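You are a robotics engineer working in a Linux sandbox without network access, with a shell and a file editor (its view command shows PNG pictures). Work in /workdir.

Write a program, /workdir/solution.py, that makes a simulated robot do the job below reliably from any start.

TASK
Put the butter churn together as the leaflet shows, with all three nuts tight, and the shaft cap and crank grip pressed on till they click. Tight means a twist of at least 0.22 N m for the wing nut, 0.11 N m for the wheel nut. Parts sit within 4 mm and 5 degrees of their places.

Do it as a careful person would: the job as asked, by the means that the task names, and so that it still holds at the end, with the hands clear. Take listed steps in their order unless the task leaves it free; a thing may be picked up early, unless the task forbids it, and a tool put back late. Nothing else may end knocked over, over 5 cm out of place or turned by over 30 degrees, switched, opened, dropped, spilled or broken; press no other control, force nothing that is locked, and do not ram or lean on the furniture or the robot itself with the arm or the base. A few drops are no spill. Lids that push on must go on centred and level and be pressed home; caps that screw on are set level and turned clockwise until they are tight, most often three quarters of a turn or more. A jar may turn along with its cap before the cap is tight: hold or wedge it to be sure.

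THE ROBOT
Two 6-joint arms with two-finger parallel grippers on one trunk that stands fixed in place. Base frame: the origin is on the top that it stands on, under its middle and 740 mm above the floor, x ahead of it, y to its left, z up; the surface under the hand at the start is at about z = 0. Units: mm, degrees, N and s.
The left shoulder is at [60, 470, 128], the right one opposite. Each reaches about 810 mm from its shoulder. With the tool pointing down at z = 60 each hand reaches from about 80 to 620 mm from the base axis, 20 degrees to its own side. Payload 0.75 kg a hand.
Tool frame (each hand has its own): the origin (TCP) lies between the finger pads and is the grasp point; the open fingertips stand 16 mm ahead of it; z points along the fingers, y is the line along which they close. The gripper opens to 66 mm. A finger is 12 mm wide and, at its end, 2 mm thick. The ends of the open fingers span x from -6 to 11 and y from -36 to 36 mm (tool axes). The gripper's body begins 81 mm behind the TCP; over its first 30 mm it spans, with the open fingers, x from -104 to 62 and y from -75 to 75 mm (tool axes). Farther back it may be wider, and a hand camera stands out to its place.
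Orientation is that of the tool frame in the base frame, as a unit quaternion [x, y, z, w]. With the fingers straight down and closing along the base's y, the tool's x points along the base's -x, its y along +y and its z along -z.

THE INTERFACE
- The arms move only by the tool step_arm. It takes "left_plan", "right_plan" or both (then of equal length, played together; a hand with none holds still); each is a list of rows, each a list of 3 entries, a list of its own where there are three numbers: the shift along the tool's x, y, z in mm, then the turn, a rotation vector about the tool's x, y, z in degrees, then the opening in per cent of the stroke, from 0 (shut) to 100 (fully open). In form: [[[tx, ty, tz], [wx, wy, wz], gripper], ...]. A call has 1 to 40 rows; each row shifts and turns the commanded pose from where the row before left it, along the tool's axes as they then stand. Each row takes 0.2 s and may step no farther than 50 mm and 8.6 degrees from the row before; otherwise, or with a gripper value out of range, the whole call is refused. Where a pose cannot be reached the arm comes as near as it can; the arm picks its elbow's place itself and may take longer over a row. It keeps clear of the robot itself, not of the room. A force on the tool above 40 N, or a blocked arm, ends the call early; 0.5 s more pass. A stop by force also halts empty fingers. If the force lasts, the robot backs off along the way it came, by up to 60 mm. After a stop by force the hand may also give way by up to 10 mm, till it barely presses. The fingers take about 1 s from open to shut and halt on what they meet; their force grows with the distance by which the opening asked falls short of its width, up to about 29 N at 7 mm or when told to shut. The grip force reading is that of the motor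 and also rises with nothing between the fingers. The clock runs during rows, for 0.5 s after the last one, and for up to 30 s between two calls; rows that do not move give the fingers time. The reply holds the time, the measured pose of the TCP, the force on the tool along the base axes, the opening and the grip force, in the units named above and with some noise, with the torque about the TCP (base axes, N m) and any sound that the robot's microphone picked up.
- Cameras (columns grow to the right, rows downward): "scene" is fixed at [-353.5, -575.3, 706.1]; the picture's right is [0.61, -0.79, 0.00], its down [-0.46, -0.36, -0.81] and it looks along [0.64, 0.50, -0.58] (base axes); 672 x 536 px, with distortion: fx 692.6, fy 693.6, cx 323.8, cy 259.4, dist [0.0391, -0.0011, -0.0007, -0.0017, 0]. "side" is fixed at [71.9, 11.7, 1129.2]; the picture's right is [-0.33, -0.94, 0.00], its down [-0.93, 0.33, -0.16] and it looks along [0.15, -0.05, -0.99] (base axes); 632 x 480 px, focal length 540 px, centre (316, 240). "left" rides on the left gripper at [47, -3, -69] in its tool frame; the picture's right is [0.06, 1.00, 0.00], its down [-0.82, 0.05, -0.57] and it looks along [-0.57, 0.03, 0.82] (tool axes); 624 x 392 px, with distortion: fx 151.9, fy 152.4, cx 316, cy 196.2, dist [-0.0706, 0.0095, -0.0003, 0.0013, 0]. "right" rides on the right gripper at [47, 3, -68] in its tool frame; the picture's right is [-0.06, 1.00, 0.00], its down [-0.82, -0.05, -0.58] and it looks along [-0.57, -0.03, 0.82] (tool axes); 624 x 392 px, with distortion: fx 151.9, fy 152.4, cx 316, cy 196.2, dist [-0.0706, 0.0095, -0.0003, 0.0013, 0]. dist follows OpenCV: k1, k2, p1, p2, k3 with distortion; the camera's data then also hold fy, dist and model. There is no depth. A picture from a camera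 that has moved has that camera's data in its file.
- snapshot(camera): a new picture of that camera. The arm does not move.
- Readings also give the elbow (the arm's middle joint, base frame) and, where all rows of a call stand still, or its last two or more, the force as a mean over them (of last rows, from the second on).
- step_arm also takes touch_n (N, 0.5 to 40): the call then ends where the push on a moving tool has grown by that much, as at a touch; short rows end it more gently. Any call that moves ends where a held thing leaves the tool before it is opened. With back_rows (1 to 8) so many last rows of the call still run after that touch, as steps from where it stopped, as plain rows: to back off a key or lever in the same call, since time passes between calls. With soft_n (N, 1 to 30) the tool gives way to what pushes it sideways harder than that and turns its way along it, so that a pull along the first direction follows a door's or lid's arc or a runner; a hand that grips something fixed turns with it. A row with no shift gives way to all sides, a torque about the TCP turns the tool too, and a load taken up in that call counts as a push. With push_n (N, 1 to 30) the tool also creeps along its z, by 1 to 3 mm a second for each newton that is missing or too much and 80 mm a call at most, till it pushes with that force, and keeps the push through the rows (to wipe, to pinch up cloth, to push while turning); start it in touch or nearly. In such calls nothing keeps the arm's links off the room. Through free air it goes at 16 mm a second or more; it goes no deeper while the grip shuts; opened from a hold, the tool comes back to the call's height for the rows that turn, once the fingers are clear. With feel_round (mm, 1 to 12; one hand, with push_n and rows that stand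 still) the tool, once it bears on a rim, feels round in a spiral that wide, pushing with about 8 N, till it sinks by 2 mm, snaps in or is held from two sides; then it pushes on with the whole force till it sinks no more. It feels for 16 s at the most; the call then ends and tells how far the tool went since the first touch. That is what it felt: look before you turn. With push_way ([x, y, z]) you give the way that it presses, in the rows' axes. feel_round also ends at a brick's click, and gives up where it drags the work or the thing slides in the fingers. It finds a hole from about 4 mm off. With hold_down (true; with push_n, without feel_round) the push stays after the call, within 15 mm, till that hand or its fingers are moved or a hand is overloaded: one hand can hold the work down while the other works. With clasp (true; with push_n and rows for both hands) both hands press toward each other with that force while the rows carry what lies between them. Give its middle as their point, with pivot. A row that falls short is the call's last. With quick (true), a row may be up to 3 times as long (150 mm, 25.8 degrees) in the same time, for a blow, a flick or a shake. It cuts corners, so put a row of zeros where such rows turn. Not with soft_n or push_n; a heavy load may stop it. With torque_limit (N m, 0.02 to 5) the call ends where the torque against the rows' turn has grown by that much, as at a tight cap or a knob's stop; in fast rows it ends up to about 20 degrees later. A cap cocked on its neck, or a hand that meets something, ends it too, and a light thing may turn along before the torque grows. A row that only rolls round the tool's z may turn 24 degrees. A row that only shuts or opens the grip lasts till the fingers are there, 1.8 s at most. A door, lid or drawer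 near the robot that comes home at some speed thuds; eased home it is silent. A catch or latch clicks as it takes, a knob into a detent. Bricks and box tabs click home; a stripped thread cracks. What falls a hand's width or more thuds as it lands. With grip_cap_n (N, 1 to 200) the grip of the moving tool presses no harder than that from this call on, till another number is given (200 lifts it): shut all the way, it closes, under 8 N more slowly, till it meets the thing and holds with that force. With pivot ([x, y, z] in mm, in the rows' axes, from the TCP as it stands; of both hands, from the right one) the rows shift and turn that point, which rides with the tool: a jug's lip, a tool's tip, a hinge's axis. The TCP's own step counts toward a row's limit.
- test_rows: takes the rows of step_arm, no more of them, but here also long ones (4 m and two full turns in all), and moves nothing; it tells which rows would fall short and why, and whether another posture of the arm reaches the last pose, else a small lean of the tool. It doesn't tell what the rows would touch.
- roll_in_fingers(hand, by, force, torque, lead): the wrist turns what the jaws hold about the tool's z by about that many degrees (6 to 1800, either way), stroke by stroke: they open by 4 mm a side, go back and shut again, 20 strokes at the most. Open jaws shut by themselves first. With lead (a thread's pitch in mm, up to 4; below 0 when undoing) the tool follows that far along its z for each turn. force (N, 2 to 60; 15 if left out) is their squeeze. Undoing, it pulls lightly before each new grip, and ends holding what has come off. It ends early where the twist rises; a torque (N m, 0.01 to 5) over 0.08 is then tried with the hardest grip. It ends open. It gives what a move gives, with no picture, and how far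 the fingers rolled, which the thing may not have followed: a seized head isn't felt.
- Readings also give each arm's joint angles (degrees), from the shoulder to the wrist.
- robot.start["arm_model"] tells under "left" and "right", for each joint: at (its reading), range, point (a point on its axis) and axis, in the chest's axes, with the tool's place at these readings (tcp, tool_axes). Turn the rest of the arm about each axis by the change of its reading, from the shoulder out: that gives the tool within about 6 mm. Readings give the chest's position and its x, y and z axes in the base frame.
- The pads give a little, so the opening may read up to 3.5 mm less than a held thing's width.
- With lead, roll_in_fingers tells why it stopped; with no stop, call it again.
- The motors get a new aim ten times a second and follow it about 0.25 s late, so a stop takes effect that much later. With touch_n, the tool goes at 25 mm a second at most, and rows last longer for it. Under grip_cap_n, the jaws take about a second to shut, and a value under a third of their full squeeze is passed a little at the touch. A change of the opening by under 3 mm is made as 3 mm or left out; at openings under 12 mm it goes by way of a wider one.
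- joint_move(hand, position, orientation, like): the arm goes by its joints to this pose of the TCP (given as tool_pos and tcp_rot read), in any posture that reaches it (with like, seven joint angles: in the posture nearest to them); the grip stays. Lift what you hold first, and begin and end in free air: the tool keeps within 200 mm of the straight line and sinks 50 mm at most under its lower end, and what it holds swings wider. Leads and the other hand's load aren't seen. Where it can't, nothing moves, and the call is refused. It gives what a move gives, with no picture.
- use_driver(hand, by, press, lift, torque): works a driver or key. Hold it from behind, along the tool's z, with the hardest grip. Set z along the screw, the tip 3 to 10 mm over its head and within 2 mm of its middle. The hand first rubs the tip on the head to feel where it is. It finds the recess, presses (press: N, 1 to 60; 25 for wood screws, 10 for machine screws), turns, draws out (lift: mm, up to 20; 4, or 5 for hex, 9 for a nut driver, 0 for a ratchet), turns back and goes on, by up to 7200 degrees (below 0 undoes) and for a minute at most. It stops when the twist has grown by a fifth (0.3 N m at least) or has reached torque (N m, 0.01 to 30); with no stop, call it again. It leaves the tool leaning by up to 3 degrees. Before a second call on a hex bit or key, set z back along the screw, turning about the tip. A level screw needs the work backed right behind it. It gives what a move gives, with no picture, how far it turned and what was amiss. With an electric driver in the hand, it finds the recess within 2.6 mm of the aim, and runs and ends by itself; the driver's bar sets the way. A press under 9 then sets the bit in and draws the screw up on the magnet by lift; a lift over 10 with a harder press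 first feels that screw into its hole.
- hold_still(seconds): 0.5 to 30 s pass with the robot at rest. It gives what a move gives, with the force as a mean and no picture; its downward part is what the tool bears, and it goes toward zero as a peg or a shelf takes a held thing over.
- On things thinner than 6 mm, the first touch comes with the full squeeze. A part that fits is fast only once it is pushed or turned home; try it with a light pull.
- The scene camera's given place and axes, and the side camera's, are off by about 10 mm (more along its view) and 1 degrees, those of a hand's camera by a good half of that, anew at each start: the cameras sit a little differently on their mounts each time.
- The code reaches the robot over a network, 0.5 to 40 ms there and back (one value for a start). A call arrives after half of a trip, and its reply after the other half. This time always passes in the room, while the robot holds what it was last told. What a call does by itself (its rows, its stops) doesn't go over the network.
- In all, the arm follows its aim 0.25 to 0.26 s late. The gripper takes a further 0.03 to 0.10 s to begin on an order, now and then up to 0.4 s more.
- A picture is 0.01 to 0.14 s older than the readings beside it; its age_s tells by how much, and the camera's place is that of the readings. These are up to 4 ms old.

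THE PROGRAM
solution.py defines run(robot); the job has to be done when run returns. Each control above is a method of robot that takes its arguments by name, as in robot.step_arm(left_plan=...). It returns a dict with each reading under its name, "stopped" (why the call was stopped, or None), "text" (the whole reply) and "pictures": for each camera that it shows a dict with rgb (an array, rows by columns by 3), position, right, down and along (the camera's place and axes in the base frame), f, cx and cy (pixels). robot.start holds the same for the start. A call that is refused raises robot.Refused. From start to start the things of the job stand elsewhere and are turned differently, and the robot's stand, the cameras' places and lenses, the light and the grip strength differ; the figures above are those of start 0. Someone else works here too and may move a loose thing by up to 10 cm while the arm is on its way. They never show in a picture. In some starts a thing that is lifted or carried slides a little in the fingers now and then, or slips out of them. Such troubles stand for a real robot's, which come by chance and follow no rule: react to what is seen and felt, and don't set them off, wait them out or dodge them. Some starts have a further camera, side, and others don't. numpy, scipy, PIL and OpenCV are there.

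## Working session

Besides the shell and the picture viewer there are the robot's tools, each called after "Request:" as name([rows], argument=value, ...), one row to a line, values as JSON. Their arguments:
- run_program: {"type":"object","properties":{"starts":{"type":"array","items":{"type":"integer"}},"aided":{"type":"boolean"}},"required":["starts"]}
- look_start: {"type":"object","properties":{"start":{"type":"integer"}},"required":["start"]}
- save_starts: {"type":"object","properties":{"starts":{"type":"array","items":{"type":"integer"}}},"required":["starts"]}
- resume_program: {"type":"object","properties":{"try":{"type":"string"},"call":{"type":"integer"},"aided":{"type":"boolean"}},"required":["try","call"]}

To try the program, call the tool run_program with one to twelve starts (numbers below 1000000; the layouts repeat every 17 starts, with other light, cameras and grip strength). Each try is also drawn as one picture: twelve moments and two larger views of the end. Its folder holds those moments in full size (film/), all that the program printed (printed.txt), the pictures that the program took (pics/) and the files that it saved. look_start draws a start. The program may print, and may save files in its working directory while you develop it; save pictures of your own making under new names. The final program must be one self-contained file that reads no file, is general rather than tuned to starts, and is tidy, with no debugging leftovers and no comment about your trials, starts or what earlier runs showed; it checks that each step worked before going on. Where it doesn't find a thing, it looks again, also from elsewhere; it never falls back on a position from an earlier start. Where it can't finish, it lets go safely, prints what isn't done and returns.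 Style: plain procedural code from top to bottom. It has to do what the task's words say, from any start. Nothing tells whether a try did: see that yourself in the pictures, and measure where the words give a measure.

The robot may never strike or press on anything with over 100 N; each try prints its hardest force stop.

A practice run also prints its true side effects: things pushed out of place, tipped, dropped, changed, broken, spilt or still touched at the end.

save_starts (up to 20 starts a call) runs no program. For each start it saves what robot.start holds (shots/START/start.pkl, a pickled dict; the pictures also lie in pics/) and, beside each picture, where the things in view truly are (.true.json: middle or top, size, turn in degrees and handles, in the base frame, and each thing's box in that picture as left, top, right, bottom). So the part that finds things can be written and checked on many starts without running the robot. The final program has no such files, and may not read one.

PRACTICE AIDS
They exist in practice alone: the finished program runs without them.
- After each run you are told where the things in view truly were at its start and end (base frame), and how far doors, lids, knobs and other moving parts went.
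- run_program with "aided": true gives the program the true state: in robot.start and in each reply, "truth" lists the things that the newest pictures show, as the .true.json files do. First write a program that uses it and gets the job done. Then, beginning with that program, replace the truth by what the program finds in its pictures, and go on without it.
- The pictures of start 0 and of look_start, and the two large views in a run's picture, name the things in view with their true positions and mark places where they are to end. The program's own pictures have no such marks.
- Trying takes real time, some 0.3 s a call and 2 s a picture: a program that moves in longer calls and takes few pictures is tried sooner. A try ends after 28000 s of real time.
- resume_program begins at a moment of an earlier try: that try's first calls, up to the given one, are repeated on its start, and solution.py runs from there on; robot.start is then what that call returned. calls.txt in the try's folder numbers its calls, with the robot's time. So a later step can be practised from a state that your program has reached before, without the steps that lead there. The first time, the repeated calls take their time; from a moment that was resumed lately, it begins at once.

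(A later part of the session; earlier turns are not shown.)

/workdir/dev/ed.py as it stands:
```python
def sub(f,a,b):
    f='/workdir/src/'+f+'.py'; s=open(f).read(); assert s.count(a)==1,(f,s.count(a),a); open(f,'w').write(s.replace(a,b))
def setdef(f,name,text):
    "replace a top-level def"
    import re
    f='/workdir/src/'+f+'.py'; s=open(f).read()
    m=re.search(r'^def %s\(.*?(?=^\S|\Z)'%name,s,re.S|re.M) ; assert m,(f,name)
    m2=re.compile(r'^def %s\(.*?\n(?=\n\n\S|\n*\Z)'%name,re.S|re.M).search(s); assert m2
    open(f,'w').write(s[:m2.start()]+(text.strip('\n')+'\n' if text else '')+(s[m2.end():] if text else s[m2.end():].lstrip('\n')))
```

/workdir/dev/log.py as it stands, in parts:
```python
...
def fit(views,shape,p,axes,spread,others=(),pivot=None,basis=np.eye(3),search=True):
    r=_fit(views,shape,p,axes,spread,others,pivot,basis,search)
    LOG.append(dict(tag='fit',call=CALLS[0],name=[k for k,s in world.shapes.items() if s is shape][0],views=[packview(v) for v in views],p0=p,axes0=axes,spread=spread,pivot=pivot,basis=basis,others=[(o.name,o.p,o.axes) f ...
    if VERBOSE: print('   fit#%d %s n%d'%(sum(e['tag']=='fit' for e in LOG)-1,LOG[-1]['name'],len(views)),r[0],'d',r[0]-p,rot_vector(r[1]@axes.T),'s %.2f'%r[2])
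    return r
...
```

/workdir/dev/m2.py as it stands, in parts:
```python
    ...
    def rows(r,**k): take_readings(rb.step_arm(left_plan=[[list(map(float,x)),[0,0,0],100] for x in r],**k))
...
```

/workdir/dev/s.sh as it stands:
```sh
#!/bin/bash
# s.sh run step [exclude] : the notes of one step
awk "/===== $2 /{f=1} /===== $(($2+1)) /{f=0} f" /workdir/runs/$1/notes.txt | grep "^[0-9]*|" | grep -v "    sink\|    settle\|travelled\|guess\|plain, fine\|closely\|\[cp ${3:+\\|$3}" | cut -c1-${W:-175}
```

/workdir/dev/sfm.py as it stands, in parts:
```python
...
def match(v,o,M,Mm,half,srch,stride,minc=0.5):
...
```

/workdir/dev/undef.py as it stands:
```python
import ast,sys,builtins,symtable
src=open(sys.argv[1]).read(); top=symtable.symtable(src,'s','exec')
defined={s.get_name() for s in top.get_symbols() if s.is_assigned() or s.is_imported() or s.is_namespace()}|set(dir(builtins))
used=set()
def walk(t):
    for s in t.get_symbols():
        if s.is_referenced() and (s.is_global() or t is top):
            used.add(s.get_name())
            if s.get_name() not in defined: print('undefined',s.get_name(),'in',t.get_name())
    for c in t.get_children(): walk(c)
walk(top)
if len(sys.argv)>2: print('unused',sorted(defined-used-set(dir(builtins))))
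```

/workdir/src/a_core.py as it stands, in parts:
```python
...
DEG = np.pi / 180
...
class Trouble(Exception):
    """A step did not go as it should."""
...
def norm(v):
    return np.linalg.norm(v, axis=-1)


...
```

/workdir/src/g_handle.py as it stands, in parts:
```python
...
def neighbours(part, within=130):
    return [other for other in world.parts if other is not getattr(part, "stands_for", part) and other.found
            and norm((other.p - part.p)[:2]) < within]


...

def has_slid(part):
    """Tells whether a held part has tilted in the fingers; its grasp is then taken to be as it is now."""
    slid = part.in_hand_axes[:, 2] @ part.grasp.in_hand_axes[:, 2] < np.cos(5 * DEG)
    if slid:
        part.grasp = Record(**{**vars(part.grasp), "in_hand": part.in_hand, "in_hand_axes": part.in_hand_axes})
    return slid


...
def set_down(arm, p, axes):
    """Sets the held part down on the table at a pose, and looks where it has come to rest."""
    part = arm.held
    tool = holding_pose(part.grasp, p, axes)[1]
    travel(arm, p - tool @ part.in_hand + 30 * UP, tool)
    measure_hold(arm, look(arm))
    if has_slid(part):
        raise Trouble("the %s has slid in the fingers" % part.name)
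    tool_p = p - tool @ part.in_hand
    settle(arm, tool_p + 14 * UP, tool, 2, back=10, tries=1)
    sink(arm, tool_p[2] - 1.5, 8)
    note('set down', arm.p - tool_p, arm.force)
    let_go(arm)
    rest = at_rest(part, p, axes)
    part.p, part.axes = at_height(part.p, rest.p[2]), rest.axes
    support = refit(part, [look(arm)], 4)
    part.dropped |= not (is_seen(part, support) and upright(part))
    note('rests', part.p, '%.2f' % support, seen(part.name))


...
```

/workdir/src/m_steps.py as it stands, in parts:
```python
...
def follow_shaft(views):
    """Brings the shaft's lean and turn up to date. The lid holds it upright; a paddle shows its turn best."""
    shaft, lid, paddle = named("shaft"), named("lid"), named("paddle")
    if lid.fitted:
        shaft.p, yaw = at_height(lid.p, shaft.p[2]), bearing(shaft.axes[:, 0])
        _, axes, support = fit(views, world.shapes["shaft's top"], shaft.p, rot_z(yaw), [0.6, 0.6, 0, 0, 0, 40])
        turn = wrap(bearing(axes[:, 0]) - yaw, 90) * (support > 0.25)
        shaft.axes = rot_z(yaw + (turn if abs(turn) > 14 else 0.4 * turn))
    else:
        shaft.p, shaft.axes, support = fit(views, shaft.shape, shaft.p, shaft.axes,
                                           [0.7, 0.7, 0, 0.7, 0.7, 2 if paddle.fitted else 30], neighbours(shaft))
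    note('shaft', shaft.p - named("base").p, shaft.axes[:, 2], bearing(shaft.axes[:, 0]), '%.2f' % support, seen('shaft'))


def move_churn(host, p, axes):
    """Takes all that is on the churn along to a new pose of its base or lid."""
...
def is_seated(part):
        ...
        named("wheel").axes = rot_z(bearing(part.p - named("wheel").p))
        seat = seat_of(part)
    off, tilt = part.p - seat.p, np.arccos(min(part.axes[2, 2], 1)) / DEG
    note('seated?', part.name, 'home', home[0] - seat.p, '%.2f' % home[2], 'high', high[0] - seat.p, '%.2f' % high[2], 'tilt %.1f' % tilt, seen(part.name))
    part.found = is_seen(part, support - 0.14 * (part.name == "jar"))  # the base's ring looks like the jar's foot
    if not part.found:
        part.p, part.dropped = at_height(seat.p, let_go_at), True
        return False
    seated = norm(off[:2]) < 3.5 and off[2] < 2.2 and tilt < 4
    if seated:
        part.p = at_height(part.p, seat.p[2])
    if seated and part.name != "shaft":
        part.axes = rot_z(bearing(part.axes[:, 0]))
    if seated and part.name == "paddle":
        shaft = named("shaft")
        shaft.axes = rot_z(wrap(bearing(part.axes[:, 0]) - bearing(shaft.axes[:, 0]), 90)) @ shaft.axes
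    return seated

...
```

```bash
cd /workdir; W=200 dev/s.sh 059_start186 8 "in place\|afresh\|  off\|stations" | head -90
```

```text
476|116 ===== 8 the wing nut clock 844 cpu 69
481|118 examine wing nut 2 [ 540.74 -378.3     7.82] [ 0.76  0.64 -0.  ] 130.15 0.54 <at(554,-367) z0.0 y130.0 t90; at(403,-563) z0.0 y107.0 t90>
481|118 shift wing nut right 0 0 [ 540.74 -378.3     7.82] -> [ 300.   -500.      7.82] [-0.76 -0.64 -0.  ]
484|119 hover wing nut right 0 0.51
491|120 at grasp [0.11 1.72 1.57] 0.52
492|120 shut 34.9 36
493|121 hold wing nut [0.57 0.15 0.11] [ 0.07  0.02 -0.68] 0.48
503|123 set down [-0.37 -0.98 -0.07] [-3.4  1.8 20.7]
507|124 rests [ 296.   -497.99    7.85] 0.55 <at(296,-503) z-6.0 y-50.0 t90; at(403,-563) z0.0 y107.0 t90>
511|126 examine wing nut 2 [ 296.85 -499.21    7.86] [-0.76 -0.65 -0.01] -49.89 0.62 <at(296,-503) z-6.0 y-50.0 t90; at(403,-563) z0.0 y107.0 t90>
511|126 shift wing nut right -20 0 [ 296.85 -499.21    7.86] -> [ 180.   -260.      7.86] [-0.18  0.98 -0.01]
514|127 hover wing nut right -20 0.65
522|128 at grasp [-0.13 -1.29 -1.16] 0.60
523|128 shut 34.9 36
524|129 hold wing nut [-1.98 -1.33 -0.84] [-1.82 -0.02  4.7 ] 0.52
528|131 TROUBLE the wing nut has slid in the fingers
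529|132 put back wing nut [ 220.   -260.      7.44]
537|133 set down [ 1.47 -1.83 -1.28] [-0.8 -1.8 13.8]
541|134 rests [ 218.46 -262.12    7.41] 0.57 <at(229,-268) z-6.0 y27.0 t90; at(403,-563) z0.0 y107.0 t90>
548|137 churn lid 3 [0.07 0.36 0.  ] -0.36 0.62
548|137 shaft [ 0.14 -0.1  17.  ] [0. 0. 1.] -16.12 0.68 <rel(-0,1) z17.0 y-104.0 t0>
552|139 examine wing nut 2 [ 218.83 -262.32    7.96] [ 0.46 -0.89 -0.03] 26.95 0.62 <at(229,-268) z-6.0 y27.0 t90; at(403,-563) z0.0 y107.0 t90>
552|139 shift wing nut right 0 0 [ 218.83 -262.32    7.96] -> [ 140.   -240.      7.96] [-0.13  0.99 -0.03]
555|140 hover wing nut right 0 0.57
562|141 at grasp [-0.02 -1.67 -2.07] 0.59
563|141 shut 34.8 36
564|142 hold wing nut [-1.23 -1.21 -0.17] [ 0.04 -0.01  2.  ] 0.36
569|144 hold wing nut [-1.7  -0.49  0.34] [-0.11 -0.33  4.57] 0.57
569|144 TROUBLE the wing nut has slid in the fingers
570|145 put back wing nut [ 220.  -260.     6.7]
578|146 set down [ 0.65 -2.45 -1.36] [-3.2 -4.2 16.9]
582|147 rests [ 218.05 -261.68    6.68] 0.61 <at(224,-269) z-6.0 y5.0 t90; at(403,-563) z0.0 y107.0 t90>
589|150 churn lid 3 [ 0.93 -0.75  0.  ] -0.09 0.59
589|150 shaft [ 0.14 -0.1  17.  ] [0. 0. 1.] -15.43 0.46 <rel(-0,1) z17.0 y-104.0 t0>
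593|152 examine wing nut 2 [ 217.71 -261.61    7.71] [ 0.07 -1.    0.02] 4.02 0.61 <at(224,-269) z-6.0 y5.0 t90; at(403,-563) z0.0 y107.0 t90>
593|152 shift wing nut right 0 0 [ 217.71 -261.61    7.71] -> [ 300.   -500.      7.71] [0.59 0.81 0.02]
597|153 hover wing nut right 0 0.60
606|154 at grasp [ 0.15 -0.5  -0.52] 0.60
607|154 shut 34.8 36
608|155 hold wing nut [-1.43 -1.52 -0.18] [-0.01 -0.01  3.14] 0.43
613|157 hold wing nut [-1.93 -0.91  0.11] [-0.07 -0.28  5.51] 0.57
613|157 TROUBLE the wing nut has slid in the fingers
614|158 put back wing nut [ 300.   -540.      8.02]
621|159 set down [-0.6  -0.64 -1.35] [-3.1  1.8 13.1]
625|160 rests [ 299.74 -540.65    8.02] 0.58 <at(297,-535) z-6.0 y-105.0 t90; at(403,-563) z0.0 y107.0 t90>
632|163 churn lid 3 [-0.99  0.86  0.  ] 0.07 0.62
632|163 shaft [ 0.14 -0.1  17.  ] [0. 0. 1.] -16.42 0.69 <rel(-0,1) z17.0 y-104.0 t0>
636|165 examine wing nut 2 [ 300.48 -540.83    8.02] [-0.97  0.26 -0.01] -105.03 0.56 <at(297,-535) z-6.0 y-105.0 t90; at(403,-563) z0.0 y107.0 t90>
636|165 shift wing nut right 0 0 [ 300.48 -540.83    8.02] -> [ 180.   -260.      8.02] [ 1.    0.09 -0.01]
639|166 hover wing nut right 0 0.56
648|167 at grasp [ 0.31 -0.03 -0.01] 0.58
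649|167 shut 34.8 36
650|168 hold wing nut [-1.99 -1.39 -0.25] [-0.17 -0.05  4.88] 0.52
654|170 TROUBLE the wing nut has slid in the fingers
655|171 put back wing nut [ 220.   -260.      8.86]
660|172 set down [ 1.06 -1.53 -1.1 ] [0.6 0.2 5.2]
664|173 rests [ 218.55 -263.62    8.86] 0.60 <at(223,-270) z-6.0 y-9.0 t90; at(403,-563) z0.0 y107.0 t90>
671|176 churn lid 3 [ 0.81 -0.26  0.  ] -0.3 0.62
671|176 shaft [ 0.14 -0.1  17.  ] [0. 0. 1.] -16.51 0.48 <rel(-0,1) z17.0 y-104.0 t0>
675|178 examine wing nut 2 [ 218.68 -262.47    7.94] [-0.14 -0.99 -0.03] -8.49 0.63 <at(223,-270) z-6.0 y-9.0 t90; at(403,-563) z0.0 y107.0 t90>
675|178 shift wing nut right 0 0 [ 218.68 -262.47    7.94] -> [ 300.   -500.      7.94] [ 0.47  0.88 -0.03]
678|179 hover wing nut right 0 0.62
686|180 at grasp [-0.34 -0.11 -0.29] 0.62
687|180 shut 34.9 36
688|181 hold wing nut [-1.3  -0.44 -0.07] [-0.15 -0.01  2.74] 0.59
698|183 set down [-0.22 -1.84 -1.31] [ 0.2  0.8 11.3]
702|184 rests [ 300.01 -505.39    7.94] 0.57 <at(310,-493) z-6.0 y154.0 t90; at(403,-563) z0.0 y107.0 t90>
707|186 examine wing nut 2 [ 299.5  -505.17    7.94] [ 0.44  0.9  -0.03] 153.67 0.50 <at(310,-493) z-6.0 y154.0 t90; at(403,-563) z0.0 y107.0 t90>
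707|186 shift wing nut right -39 0 [ 299.5  -505.17    7.94] -> [ 300.   -540.      0.85] [-0.06  0.09  0.99]
710|187 hover wing nut right -39 0.57
719|188 at grasp [1.32 0.45 0.1 ] 0.58
720|188 shut 34.9 36
721|189 hold wing nut [-0.13  0.2  -0.11] [-1.12  0.01  1.65] 0.55
724|190 STOPPED right stopped in row 5 (right hand): the held thing left the tool; the commanded pose is now the measured one [ 305.13 -493.03   71.33] [-0.6  0.5  0.5]
724|190 SLIP wing nut 0.0 [ 305.13 -493.03   71.33] base [ 312.56 -107.59    0.  ] <rel(361,147) z23.0 y152.0 t90; at(403,-563) z0.0 y107.0 t90>
724|190 TROUBLE the wing nut has slipped out of the fingers
732|193 churn lid 3 [-0.44 -0.2   0.  ] 0.1 0.59
732|193 shaft [ 0.14 -0.1  17.  ] [0. 0. 1.] -16.33 0.36 <rel(-0,1) z17.0 y-104.0 t0>
757|205 examine wing nut 2 [ 327.92 -518.04   12.7 ] [ 0.83  0.02 -0.56] 90.78 0.46 <at(343,-515) z-5.0 y92.0 t124; at(403,-563) z0.0 y107.0 t90>
757|205 shift wing nut right -20 0 [ 327.92 -518.04   12.7 ] -> [ 180.  -260.     7.8] [0.99 0.17 0.  ]
760|206 hover wing nut right -20 0.50
766|207 at grasp [ 0.37 -0.77  0.28] 0.55
767|207 shut 34.9 36
768|208 hold wing nut [0.47 0.4  0.23] [-0.8  -0.02  2.34] 0.58
771|209 STOPPED right stopped in row 5 (right hand): the held thing left the tool; the commanded pose is now the measured one [ 345.39 -470.51   72.06] [-1.9 -0.2 -0.6]
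771|209 SLIP wing nut 0.0 [ 345.39 -470.51   72.06] base [ 312.12 -107.79    0.  ] <rel(370,185) z23.0 y89.0 t123; at(403,-563) z0.0 y107.0 t90>
771|209 TROUBLE the wing nut has slipped out of the fingers
780|212 churn lid 3 [ 0.56 -0.27  0.  ] 0.27 0.59
780|212 shaft [ 0.14 -0.1  17.  ] [0. 0. 1.] -15.04 0.45 <rel(-0,1) z17.0 y-104.0 t0>
805|224 examine wing nut 2 [ 422.4  -482.36    0.  ] [0. 0. 1.] 21.75 0.54 <at(429,-479) z0.0 y-157.0 t0; at(403,-563) z0.0 y107.0 t90>
```

```bash
cd /workdir; cat > /tmp/st.py <<'E'
import glob,re,collections
G=collections.Counter(); S=collections.Counter(); rows=[]
for f in sorted(glob.glob('/workdir/runs/05[0-479]_*/notes.txt')):
    t=open(f).read()
    if 'INJECT' in t or 'inject' in t: continue
    last=None; at=None; lying=False; pitch=None
    for l in t.split('\n'):
        m=re.match(r'(\d+)\|\d+ (.*)',l)
        if not m: continue
        c=int(m[1]); s=m[2]
        if s.startswith('hover '): name=re.match(r'hover (.*?) (left|right) (\S+)',s); cur=name[1]; pitch=name[3]
        if s.startswith('at grasp'): at=s
        if s.startswith('shut '):
            w=s.split()[2]; last=(cur,w); G[last]+=1; c0=c
        if s.startswith('SLIP') and last: S[last]+=1; rows.append((f[14:26],last,pitch,c-c0,at[9:30]))
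for k in sorted(G): print(k,G[k],S[k])
for r in rows:
    if r[1][0]=='wing nut': print(r)
E
python3 /tmp/st.py
```

```text
('cap', '16') 57 0
('cork', '26') 58 0
('grip', '15') 4 0
('grip', '20.6') 125 0
('jar', '3') 71 0
('lid', '24') 61 2
('paddle', '30.5') 98 0
('pinion', '26.5') 57 2
('seal', '11.6') 61 1
('shaft', '7') 49 0
('spacer', '19') 69 0
('wheel', '22') 69 4
('wheel nut', '22.6') 90 1
('wing nut', '15.6') 105 0
('wing nut', '36') 151 6
('053_start113', ('wing nut', '36'), '0', 2, '[-0.33 -1.2  -2.05] 0')
('057_start154', ('wing nut', '36'), '-39', 2, '[0.13 1.51 1.36] 0.63')
('059_start181', ('wing nut', '36'), '-20', 4, '[-0.47 -1.17 -0.02] 0')
('059_start181', ('wing nut', '36'), '-30', 2, '[ 0.77  0.81 -0.39] 0')
('059_start186', ('wing nut', '36'), '-39', 4, '[1.32 0.45 0.1 ] 0.58')
('059_start186', ('wing nut', '36'), '-20', 4, '[ 0.37 -0.77  0.28] 0')
```

```bash
cd /workdir; cat > /tmp/e.py <<'E'
exec(open('/workdir/dev/ed.py').read())
sub('g_handle','''def has_slid(part):
    """Tells whether a held part has tilted in the fingers; its grasp is then taken to be as it is now."""
    slid = part.in_hand_axes[:, 2] @ part.grasp.in_hand_axes[:, 2] < np.cos(5 * DEG)
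''','''def has_slid(part, angle=5):
    """Tells whether a held part has tilted in the fingers; its grasp is then taken to be as it is now."""
    slid = part.in_hand_axes[:, 2] @ part.grasp.in_hand_axes[:, 2] < np.cos(angle * DEG)
''')
sub('g_handle','''    if has_slid(part):
        raise Trouble("the %s has slid in the fingers" % part.name)
    tool_p''','''    if has_slid(part, 11 if part.name == "wing nut" else 5):
        raise Trouble("the %s has slid in the fingers" % part.name)
    tool_p''')
sub('m_steps','''        shaft.p, shaft.axes, support = fit(views, shaft.shape, shaft.p, shaft.axes,
                                           [0.7, 0.7, 0, 0.7, 0.7, 2 if paddle.fitted else 30], neighbours(shaft))
''','''        shaft.p, shaft.axes, support = fit(views, shaft.shape, shaft.p, shaft.axes,
                                           [0.7, 0.7, 0, 0.7, 0.7, 2 if paddle.fitted else 30], neighbours(shaft))
        leaning = fit(views, shaft.shape, shaft.p, shaft.axes, [0.7, 0.7, 0, 2.2, 2.2, 2], neighbours(shaft))
        if leaning[2] > max(1.1 * support, 0.18):
            shaft.p, shaft.axes, support = leaning
''')
sub('m_steps','''    seated = norm(off[:2]) < 3.5 and off[2] < 2.2 and tilt < 4
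''','''    play = 2.5 * (part.name == "paddle")  # the shaft may lean till the lid is on
    seated = norm(off[:2]) < 3.5 + play and off[2] < 2.2 and tilt < 4 + play
''')
E
python3 /tmp/e.py; W=190 dev/s.sh 059_start180 7 "in place\|twist" | head -36;  W=190 dev/s.sh 059_start182 6 "in place\|twist" | head -40; W=230 dev/s.sh 059_start188 17 "in place\|twist" | tail -14
```

```text
397|103 ===== 7 the lid clock 669 cpu 57
402|105 examine lid 2 [ 186.83 -215.61    0.  ] [0. 0. 1.] 100.73 0.74 <at(181,-219) z0.0 y101.0 t0>
405|106 hover lid right -30 0.78
415|107 at grasp [-1.24 -0.93  0.12] 0.79
416|107 shut 22.2 24
417|108 hold lid [-0.43  1.64  0.13] [-0.11 -0.07 -0.14] 0.8
419|109 hold lid [-0.04  0.03  0.02] [ 0.01 -0.   -0.01] 0.78
425|110 hold lid [-0.13  0.   -0.04] [-0.03  0.01  0.07] 0.7
427|110 gauge [-0.12  0.02  5.  ] miss [0.09 0.06 0.87] <rel(-0,5) z180.0 y-81.0 t1>
431|110 entered [ -0.69  -1.   -12.19] [ 4.7 13.3  0.1]
436|111 hold lid [ 0.01 -0.    0.03] [ 0.01  0.01 -0.01] 0.74
442|111 gauge [-0.05  0.02  5.  ] miss [-0.93  0.53 -1.22] <rel(-1,4) z155.0 y-81.0 t0>
453|111 entered [  0.24  -0.72 -11.54] [-0.4  0.6  2.6]
470|111 down [ 1.28 -0.08  2.7 ] [-3.5 -9.8  0.5]
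482|114 churn base 3 [0.05 1.22 0.  ] -0.07 0.54
482|114 shaft [ 0.64 -0.96 17.  ] [0.   0.01 1.  ] -29.25 0.16 <rel(1,1) z17.0 y-120.0 t1>
482|114 seated? lid home [ 1.07 -0.49  1.91] 0.46 high [0.81 0.67 3.96] 0.64 tilt 4.0 <rel(2,5) z123.0 y-82.0 t4>
482|114 TROUBLE the lid does not sit in its place
488|117 churn base 3 [-0.25 -0.61  0.  ] 0.25 0.56
488|117 shaft [ 0.6  -0.94 17.  ] [0.   0.01 1.  ] -29.35 0.25 <rel(1,1) z17.0 y-120.0 t1>
494|120 churn base 3 [0.04 0.75 0.  ] -0.22 0.51
494|120 shaft [ 0.64 -0.94 17.  ] [0.   0.01 1.  ] -29.42 0.16 <rel(1,1) z17.0 y-120.0 t1>
494|120 seated? lid home [ 1.56 -0.4   1.57] 0.39 high [1.16 0.62 4.22] 0.64 tilt 4.1 <rel(2,5) z123.0 y-82.0 t4>
494|120 TROUBLE the lid does not sit in its place
501|123 churn base 3 [0.18 0.17 0.  ] -0.02 0.54
501|123 shaft [ 0.61 -0.95 17.  ] [0.   0.01 1.  ] -29.23 0.16 <rel(1,1) z17.0 y-120.0 t1>
505|125 examine lid 2 [290.16  89.24 129.22] [ 0.02 -0.07  1.  ] -81.26 0.67 <rel(2,5) z123.0 y-82.0 t4>
508|126 hover lid left 0 0.71
517|127 at grasp [ 1.22 -0.52 -0.54] 0.70
518|127 shut 21.4 24
519|128 hold lid [-0.13  0.35  0.04] [-0.25 -0.04 -1.94] 0.38
521|129 hold lid [-0.15 -0.08  0.01] [ 0.   -0.    2.85] 0.33
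521|129 TROUBLE the lid has to be put on anew
523|130 hold lid [ 0.   -0.    0.01] [-0.   -0.    0.07] 0.3
523|130 put back lid [ 80. 220.   0.]
525|131 hold lid [1.2  0.43 1.1 ] [ 0.59 -1.64  6.02] 0.47
480|121 ===== 6 the seal clock 814 cpu 62
484|123 examine seal 2 [355.97 475.75   0.  ] [0. 0. 1.] 0.0 0.92 <at(363,471) z0.0 y-87.0 t0>
487|124 hover seal left 0 0.91
493|125 at grasp [ 0.11 -0.51  0.84] 0.91
494|125 shut 10.9 11.6
495|126 hold seal [-0.46  1.71  0.18] [-0.07 -0.02 -0.5 ] 0.88
501|128 hold seal [-0.23 -0.03  0.64] [ 0.05 -0.13 -0.17] 0.88
507|128 gauge [-0.24 -0.33  5.  ] miss [-1.39 -0.72 -0.74] <rel(-2,3) z130.0 y-132.0 t0>
511|128 entered [-0.11 -1.8  -8.65] [ 1.9 -1.2  8.5]
513|128 down [ 0.31 -1.82  0.89] [-1.7  2.9  7.3]
522|131 churn base 3 [-0.1   0.05  0.  ] -0.08 0.49
522|131 shaft [-0.14 -1.83 17.  ] [ 0. -0.  1.] 0.12 0.42 <rel(-2,1) z17.0 y-90.0 t0>
522|131 seated? seal home [ 1.33 -1.65  1.01] 0.51 high [-0.81 -1.65  6.08] 0.88 tilt 6.6 <rel(-2,3) z109.0 y-132.0 t7>
522|131 TROUBLE the seal does not sit in its place
529|134 churn base 3 [ 0.04 -0.17  0.  ] 0.07 0.51
529|134 shaft [-0.22 -1.82 17.  ] [ 0. -0.  1.] 0.1 0.45 <rel(-2,1) z17.0 y-90.0 t0>
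535|137 churn base 3 [-0.18 -0.29  0.  ] 0.15 0.45
535|137 shaft [-0.21 -1.49 17.  ] [-0.  0.  1.] 0.14 0.38 <rel(-2,1) z17.0 y-90.0 t0>
535|137 seated? seal home [ 0.81 -1.42  1.07] 0.51 high [-0.61 -2.    6.21] 0.81 tilt 6.5 <rel(-2,3) z109.0 y-132.0 t7>
535|137 TROUBLE the seal does not sit in its place
541|140 churn base 3 [0.06 0.17 0.  ] -0.09 0.53
541|140 shaft [-0.36 -1.47 17.  ] [ 0. -0.  1.] 0.03 0.40 <rel(-2,1) z17.0 y-90.0 t0>
545|142 examine seal 2 [355.65 123.69 117.21] [0.05 0.1  0.99] -44.35 0.88 <rel(-2,3) z109.0 y-132.0 t7>
548|143 hover seal left 0 0.92
555|144 at grasp [-1.35 -0.59  0.17] 0.92
556|144 shut 8.6 11.6
557|145 hold seal [ 0.22  0.26 -0.54] [-0.66 -0.08 -0.37] 0.85
559|146 TROUBLE the seal has to be put on anew
561|147 put back seal [160. 240.   0.]
564|148 hold seal [-0.24  0.18  0.61] [-0.01 -0.3  -0.01] 0.87
567|148 set down [-2.33  0.65  2.5 ] [-1.5  3.8 19.2]
571|149 rests [156.65 240.92   0.  ] 0.91 <at(162,238) z0.0 y-147.0 t0>
577|152 churn base 3 [ 0.06 -0.11  0.  ] 0.13 0.56
577|152 shaft [-0.93 -1.4  17.  ] [-0.01  0.    1.  ] 0.08 0.41 <rel(-1,2) z17.0 y-90.0 t0>
581|154 examine seal 2 [156.46 241.22   0.  ] [0. 0. 1.] -60.0 0.93 <at(162,238) z0.0 y-147.0 t0>
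584|155 hover seal left 0 0.94
589|156 at grasp [ 1.05 -0.95  0.08] 0.94
590|156 shut 11.1 11.6
591|157 hold seal [1.08 1.58 0.21] [-0.21 -0.07  1.16] 0.9
593|158 hold seal [ 0.34 -0.03  0.18] [-0.09 -0.5   0.42] 0.9
1743|374 press 0 [-3.69  1.95 16.05] [  6.8 -10.3  10.3] 1
1744|374 press 0 [-4.49  1.94 15.86] [ 7.  -9.3 13.9] 1
1745|374 press 0 [-5.2   1.83 15.74] [-0.2 -0.3  9.6] 1
1746|374 press 0 [-5.48  1.33 15.36] [-2.8  2.6 11. ] 1
1747|374 press 0 [-5.87  0.83 15.06] [-1.2  0.2 15.7] 1
1748|374 press 0 [-6.96  0.13 15.1 ] [ 0.2 -2.  19.7] 1
1749|374 press 0 [-7.25 -0.17 14.7 ] [-1.1  0.3 21.8] 1
1750|374 press 0 [-7.75 -0.38 14.4 ] [-1.7  1.1 24.2] 1
1751|374 press 0 [-8.15 -0.48 14.23] [-5.5  6.2 22.5] 1
1752|374 press 1 [-7.84 -0.98 13.93] [-8.7 11.2 25.6] 1
1753|374 HEARD heard: snap
1753|374 STOPPED left stopped in row 3 (left hand): the force on the tool passed its limit at 42 N (the readings are from after the stop); the commanded pose is now the measured one [377.19  79.72 226.68] [ 6.6 -7.1  6.3]
1762|377 churn lid 3 [-0.41  1.14  0.  ] -0.08 0.67
1762|377 seated? grip home [-0.13  0.42  0.23] 0.69 high [-0.43  0.44  0.54] 0.69 tilt 0.1 <rel(28,56) z164.0 y175.0 t0>
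```

```bash
cd /workdir; cat src/i_screw.py; sed -n 1,168p src/f_hands.py
```

```text
# ---------------------------------------------------------------- screwing and pressing

# For each nut: the thread's pitch, and the twist in N m, beyond the wrist's own friction, at which it is left.
THREADS = {"wing nut": (1.25, 0.45), "wheel nut": (1.0, 0.2)}


def wind(arm, nut, angle, pitch, pace, **options):
    """Takes the hand clockwise round the nut's axis, pace degrees a row, sinking by pitch a turn; gives the angle made."""
    count, roll = int(abs(angle) / pace) + 1, arm.q[5]
    joints = np.array([joints_for(arm, *holding_pose(nut.grasp, sunk(nut, pitch * a / 360), rot_z(-a) @ nut.axes))
                       for a in np.linspace(0, angle, count + 1)])
    joints[:, 5] = np.unwrap(joints[:, 5], period=360)
    stopped = drive(arm, arm.aim + joints[1:] - joints[0], still=1, **options)
    return arm.q[5] - roll, stopped


def sunk(nut, by):
    return at_height(nut.p, max(nut.p[2] - by, nut.floor))


def turn_nut(arm, nut, angle, pace, **options):
    pitch = THREADS[nut.name][0]
    made, stopped = wind(arm, nut, angle, pitch, pace, **options)
    nut.p, nut.axes = sunk(nut, pitch * made / 360), rot_z(-made) @ nut.axes
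    return made, stopped


def holds_nut(arm, nut):
    return nut.grasp.width - 6 < arm.opening < nut.grasp.width + 3


def close_on_nut(arm, nut):
    """Lines the open fingers up with a nut on its thread, by sight, and shuts them on it."""
    for _ in range(3):
        view = look(arm)
        for spread in (2, 7):
            p, axes, support = fit([view], nut.shape, nut.p, nut.axes, [spread, spread, 0.2, 0, 0, nut.shape.period / 2])
            if is_seen(nut, support - 0.08):
                break
        note('  off', (nut.p - arm.p) @ arm.axes - nut.grasp.in_hand, p - nut.p, rot_vector(axes @ nut.axes.T)[2])
        if is_seen(nut, support):
            past_stop = arm.q[5] - rot_vector(axes @ nut.axes.T)[2] < -160
            nut.p, nut.axes = at_height(p, max(p[2], nut.floor)), rot_z(-nut.shape.period * past_stop) @ axes
        edge_up(arm, *holding_pose(nut.grasp, nut.p, nut.axes))
        set_fingers(arm, 0)
        note('afresh', arm.opening, '%.1f' % arm.q[5], (nut.p - arm.p) @ arm.axes, '%.2f' % support, nut.p, seen(nut.name))
        if holds_nut(arm, nut):
            return
        set_fingers(arm, 2 * nut.shape.radius + 7)
    leave_nut(arm, nut)
    nut.found = nut.fitted
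    raise Trouble("the %s is not on its thread" % nut.name)


def grip_afresh(arm, nut):
    relax(arm)
    set_fingers(arm, 2 * nut.shape.radius + 7)
    arm.rows = np.inf
    reset_aim(arm)
    back = (arm.q[5] + 150) // nut.shape.period * nut.shape.period
    wind(arm, nut, -back, 0, 7)
    nut.axes = rot_z(back) @ nut.axes
    close_on_nut(arm, nut)


def twist(arm):
    return world.reply[arm.name + "_moment"][2]


def screw(arm, nut, most):
    """Turns a nut on by so many degrees at most, in small steps once it drags; tells whether it has become tight."""
    tight = THREADS[nut.name][1]
    total, idle, dragging = 0, [0.14], 0
    while total < most - 10:
        if arm.q[5] > (160 if dragging else 110) or not holds_nut(arm, nut):
            grip_afresh(arm, nut)
        if dragging:
            total += max(turn_nut(arm, nut, 4, 4)[0], 1)
            dragging = 15 if twist(arm) > np.median(idle) + 0.1 else dragging - 1
            note('  ', twist(arm), arm.opening)
            if twist(arm) > np.median(idle) + tight and holds_nut(arm, nut):
                return True
            continue
        pace = 7 if nut.p[2] > nut.floor + 2 else 4.8
        made, stopped = turn_nut(arm, nut, min(150 - arm.q[5], most - total), pace, torque_limit=0.5 * tight)
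        total += max(made, 10)
        note('stroke %.0f' % total, bool(stopped), twist(arm))
        if stopped or twist(arm) > np.median(idle) + 0.1:
            dragging = 15
        else:
            idle.append(twist(arm))
    return False


def catch_thread(arm, nut, seat):
    """Sets the held nut on its thread and gives it a first turn, till a light pull shows that it has caught."""
    for tried in range(len(NUDGES)):
        put_on(arm, nut, seat, tried)
        nut.p, nut.axes, nut.floor = at_height(nut.p, seat.p[2] + 7), rot_z(bearing(nut.axes[:, 0])), seat.p[2]
        turn_nut(arm, nut, 150 - arm.q[5], 7, torque_limit=0.5 * THREADS[nut.name][1])
        relax(arm)
        z = arm.p[2]
        shift(arm, 9 * UP, still=1)
        note('pull test', arm.p[2] - z, arm.force)
        if arm.p[2] < z + 4:
            return shift(arm, -9 * UP, still=1)
        move_to(arm, arm.p + 15 * UP)
    raise Trouble("the %s does not catch its thread" % nut.name)


def reach_for_nut(nut):
    """Shuts the fingers of a hand on a nut that is on its thread; gives the arm."""
    choices = [(arm is not world.worker, joints_for(arm, grasp.p, grasp.axes)[5], arm, grasp)
               for arm in world.arms for grasp in ranked_grasps(arm, nut, [0])]
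    if not choices:
        raise Trouble("the %s cannot be reached" % nut.name)
    _, _, arm, nut.grasp = min(choices, key=lambda choice: choice[:2])
    make_way(arm)
    set_fingers(arm, 2 * nut.shape.radius + 7)
    travel(arm, nut.grasp.p + 30 * UP, nut.grasp.axes)
    move_to(arm, nut.grasp.p, nut.grasp.axes, 8)
    close_on_nut(arm, nut)
    return arm


def leave_nut(arm, nut):
    relax(arm)
    set_fingers(arm, 2 * nut.shape.radius + 7)
    move_to(arm, arm.p + 40 * UP)


def poise(at, opening, yaws):
    """The handiest arm and pose with the fingertips at a point of the churn; where the hand leans, with their lower edge."""
    balls = things()
    poses = [(arm, at - axes @ [PAD + 4.7 * (pitch > 0), 0, 16], axes, pitch)
             for arm in world.arms for pitch in (0, 10, 20) for yaw in yaws for axes in [facing(yaw, pitch)]]
    costs = [strain_of_pose(arm, p + 14 * UP, axes, 14, opening, balls, -5) for arm, p, axes, _ in poses]
    costs = [(cost + 2 * pitch + 20 * (arm is not world.worker) + 0.1 * norm(rot_vector(axes @ arm.axes.T)), n)
             for n, (cost, (arm, _, axes, pitch)) in enumerate(zip(costs, poses)) if cost is not None]
    if not costs:
        raise Trouble("the top of the churn cannot be reached")
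    arm, p, axes, _ = poses[min(costs)[1]]
    make_way(arm)
    set_fingers(arm, opening)
    travel(arm, p + 22 * UP, axes)
    return arm, p, axes


def press(part, force):
    """Presses down on a part's top with the shut fingertips."""
    top = part.p + part.axes[:, 2] * (part.shape.height - 10) + polar(1.5 * (part.urged > 1), 137 * world.setbacks)
    arm, p, axes = poise(top, 0, range(0, 360, 15))
    settle(arm, p + 7 * UP, axes, 0.8, back=10, tries=4)
    shift(arm, -8 * UP)
    bear_down(arm, top, force)
    relax(arm)
    move_to(arm, p + 25 * UP, axes, 8)


def rock_wheel(wheel):
    """Nudges the crank pin to and fro, so that the wheel's teeth drop in between the pinion's."""
    pin = wheel.p + wheel.axes @ [CRANK, 0, 19]
    out = bearing(pin - wheel.p)
    arm, p, axes = poise(pin, 14, (out, out + 180))
    settle(arm, p + 14 * UP, axes, 1.0, back=10, tries=3)
    shift(arm, p - arm.p)
    for side in (1, -1, 0):
        move_to(arm, p + polar(13 * side, out + 90), axes, 1.5)
    move_to(arm, p + 25 * UP, axes, 8)
# ---------------------------------------------------------------- fine moves

SWINGING = np.array([1, 0, 0, 1, 0, 1], bool)


def jacobian(q):
    """Shift (mm) and turn (degrees) of the tool for each degree of each joint."""
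    p, axes, _ = forward(q)
    moves = [forward(q + 0.01 * unit) for unit in np.eye(6)]
    return np.array([np.r_[p1 - p, rot_vector(axes1 @ axes.T)] for p1, axes1, _ in moves]).T / 0.01


def settle(arm, p, axes, tolerance=0.5, points=np.zeros((1, 3)), back=16, tries=6):
    """Comes down to a pose again and again along the same way, till some points of the tool are in place within tolerance.

    Each joint then rests on the same side of its friction, and stays there when the tool goes on downward."""
    if not within_reach(arm, p, axes, 604, 3):
        raise Trouble("the %s arm does not reach there" % arm.name)
    goal = joints_for(arm, p, axes)
    above = np.where(SWINGING, 0, joints_for(arm, p + back * UP, axes) - goal)
    retreat = np.where(SWINGING, 1.0, np.copysign(np.maximum(abs(above), 2 * SLACK + 0.5), above))
    bias = arm.settled[1] * (norm(goal - arm.settled[0]) < 25)
    for gain in (0.9, 0.6, 0.5, 0.4, 0.4, 0.4)[:tries]:
        aim = goal - sag(goal) - SLACK * np.sign(retreat) + bias
        drive(arm, [aim + retreat, aim + retreat, aim + (above + retreat * ~SWINGING) / 2, aim + above / 2, aim], 6)
        bias = np.clip(bias + gain * (goal - arm.q), -5, 5)
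        miss = arm.p - p + points @ (arm.axes - axes).T
        note('    settle', miss[0], arm.q - goal)
        if norm(miss[:, :2]).max() < tolerance and abs(miss[0, 2]) < 1 + 2 * tolerance:
            break
        if norm(miss[0]) > 20:
            arm.rows = np.inf
            reset_aim(arm)
            raise Trouble("the %s arm does not get to where it is sent" % arm.name)
    arm.settled, arm.level = (goal, bias), arm.p[2]


def shift(arm, by, turn=(0, 0, 0), about=None, step=4.0, still=0, **options):
    """Moves the aim by so much, leaving its lead on the arm as it is; the turn is in base axes, about a point."""
    about = arm.p if about is None else about
    count = int(max(norm(by) / 12, norm(turn) / 7)) + 1
    aims = []
    for t in np.linspace(0, 1, count + 1)[1:]:
        swung = rot(t * np.array(turn, float))
        aims.append(arm.aim - arm.q + joints_for(arm, about + t * np.array(by) + swung @ (arm.p - about), swung @ arm.axes))
    return drive(arm, aims, step, still, **options)


def sink(arm, z, stride=5.0):
    """Lowers the settled tool to height z in strides, never leaning hard on what it meets; tells whether it got there."""
    while arm.p[2] > z + 0.7:
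        before = arm.p[2]
        lag = before - arm.level
        if lag > 7.5 or lag > 2.5 and arm.force[2] > 15:
            return False
        by = min(stride, before - z, stride + 4 - lag)
        arm.level -= by
        if shift(arm, -by * UP, step=3):
            return False
        note('    sink', by, arm.p[2] - arm.level, arm.p, arm.force)
        if before - arm.p[2] > 0.4 * stride:
            arm.level = max(arm.level, arm.p[2] - 4)
    return True


def ease_off(arm, lead):
    """After sinking onto something, takes the aim back up till it leads by so much at most."""
    if arm.p[2] - arm.level > lead + 0.5:
        by = arm.p[2] - arm.level - lead
        shift(arm, by * UP)
        arm.level += by


def edge_up(arm, p, axes):
    """Takes up what is left of the way to a pose in a few small shifts."""
    for share in (1, 0.7, 0.7, 0.5):
        turn = rot_vector(axes @ arm.axes.T)
        if norm(p - arm.p) < 1.7 and norm(turn) < 4:
            break
        shift(arm, share * (p - arm.p), turn, still=1)


def move_to(arm, p, axes=None, step=20.0):
    """Goes along a straight line."""
    return follow(arm, line_of(arm, arm.p, arm.axes, p, arm.axes if axes is None else axes), step)


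def strain(arm, force, at):
    """How far the joints' aims must lead for the tool to push with a force at a point."""
    return jacobian(arm.q).T @ np.r_[force * 1e-3, np.cross(at - arm.p, force) * 1e-3 * DEG] / DEG / STIFFNESS


def bear_down(arm, at, force):
    """Pushes down at a point, harder and harder up to a force, and then rocks the push, till something clicks or gives way."""
    clicks, z, out = world.clicks, arm.p[2], polar(2.5, bearing(at - arm.shoulder))
    for rock in [0] * (force // 3) + [1, 1, 1, -1, -1, -1, -1, -1, -1, 1, 1, 1] * (force > 25):
        more = strain(arm, rock * out - np.clip(0.7 * (force - arm.force[2]), -3, 4) * UP, at)
        if world.clicks > clicks or arm.p[2] < z - 11 or drive(arm, [arm.aim + more], still=2):
            break
        note('press', rock, arm.p - at, arm.force, world.clicks)


# ---------------------------------------------------------------- looking closely

def view_poses(arm, target, toward, distance):
    """Tool poses from which the camera sees the target from that direction, the handiest first."""
    eye, poses = target + distance * toward, []
    out = bearing(target - arm.shoulder)
    for yaw in range(-150, 151, 30):
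        for pitch in (0, 20, 40, 60):
            axes = facing(out + yaw, 0)
            axes = rot_z(out) @ rot_y(-pitch) @ rot_z(-out) @ axes
            _, y, z = -toward @ axes @ arm.mount_axes
            _, top_y, top_z = (0.35 * UP - toward) @ axes @ arm.mount_axes
            p = eye - axes @ (arm.mount + arm.errors[14:17])
            if z > 0.6 and -0.8 < y / z < -0.1 and -1.2 < top_y / top_z < -0.1 and p[2] > 40 and within_reach(arm, p, axes, 590):
                q = joints_for(arm, p, axes)
                poses.append((abs(q - arm.q) @ [1, 1, 1, 0.5, 0.5, 0.3] + 150 * (1 - z) + 0.3 * abs(q[3]), p, axes))
    return [pose[1:] for pose in sorted(poses, key=lambda pose: pose[0])]


def look_from(arm, target, azimuths, elevations, distances):
    """A picture of the target from the first of these places that the arm can get to, or None."""
    balls, load = obstacles(arm), load_balls(arm)
    for distance in distances:
        for azimuth in azimuths:
            for elevation in elevations:
                toward = polar(np.cos(elevation * DEG), azimuth, np.sin(elevation * DEG))
                for p, axes in view_poses(arm, target, toward, distance)[:5]:
                    q = joints_for(arm, p, axes)
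                    path = clearance(arm, q, balls, load=load) > 16 and route(arm, arm.q, q)
                    if path:
                        go(arm, path)
                        return look(arm)
    return None


def look_round(arm, target, distance, elevations, sides):
    """Pictures of the target from these sides, counted from the side of the arm's shoulder."""
    home, arm.grip = bearing(arm.shoulder - target) + world.dice.uniform(-15, 15) * (world.setbacks > 0), 66.0
    if not route(arm, arm.q, joints_for(arm, *parking(arm))):
        park(arm)
    distances = distance * np.array([1, 1.3, 1.8])
    views = [look_from(arm, target, home + side + np.array([0, 20, -20]), elevations, distances[:2])
             or look_from(arm, target, home + side * np.array([0.5, 1, 0]), (*elevations, 80), distances)
             for side in sides]
    return [view for view in views if view]


def nearest_arm(p):
    return min(world.arms, key=lambda arm: norm(arm.shoulder - p))


def parking(arm):
    return at_height(arm.shoulder + polar(250, 0), 260), facing(0)


def park(arm):
    travel(arm, *parking(arm))


def make_way(arm):
    """Parks the other arm."""
    for other in world.arms:
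        if other is not arm and norm(other.p - parking(other)[0]) > 40:
            park(other)
```

```bash
cd /workdir; cat build.sh; ./build.sh; python3 dev/undef.py solution.py; grep -n "note(\|seen(\"\|truth\|print(" solution.py; wc solution.py; cp solution.py old/final_060.py; cp -r src old/src_060
```

```text
#!/bin/bash
# ./build.sh            -> final;  ./build.sh dev/main.py [run tag] -> dev build (optionally with an embedded checkpoint)
cd /workdir
if [ -z "$1" ]; then python3 dev/final.py; else
cat src/[a-y]_*.py dev/log.py $1 > solution.py
if [ -n "$2" ]; then python3 - "$2" "$3" >> solution.py <<'P'
import sys,zlib,base64,pickle,glob
f=glob.glob('/workdir/runs/%s*/cp_%s.pkl'%(sys.argv[1],sys.argv[2]))[0]; b=open(f,'rb').read()
print('\nSTATE=%r'%base64.b64encode(zlib.compress(b)))
print('resume',f.split('/')[-2],'call',pickle.loads(b)[0],file=sys.stderr)
P
else echo "STATE=None" >> solution.py; fi; fi
python3 -c "import ast;ast.parse(open('/workdir/solution.py').read())"
never used: [] lines 2920 longest 129 over 130: 0
1456:def footprint(part):
1466:    balls = np.vstack([footprint(other) for other in world.parts if other.found and other is not part] + list(keep_off)
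2251:    for balls in feet + [stand] + [footprint(part) for part in known]:
2563:    others = [(part, footprint(part)) for part in world.parts if part.found and part is not base and part.name != "shaft"]
2868:            print("Trying again:", trouble)
2905:            print("The %s hand is not parked: %s" % (arm.name, trouble))
2916:        print("The churn is put together.")
2918:        print("Giving up:", trouble)
2919:        print("Not done:", ", ".join(name for name, *_ in todo))
  2920  19008 140575 solution.py
```

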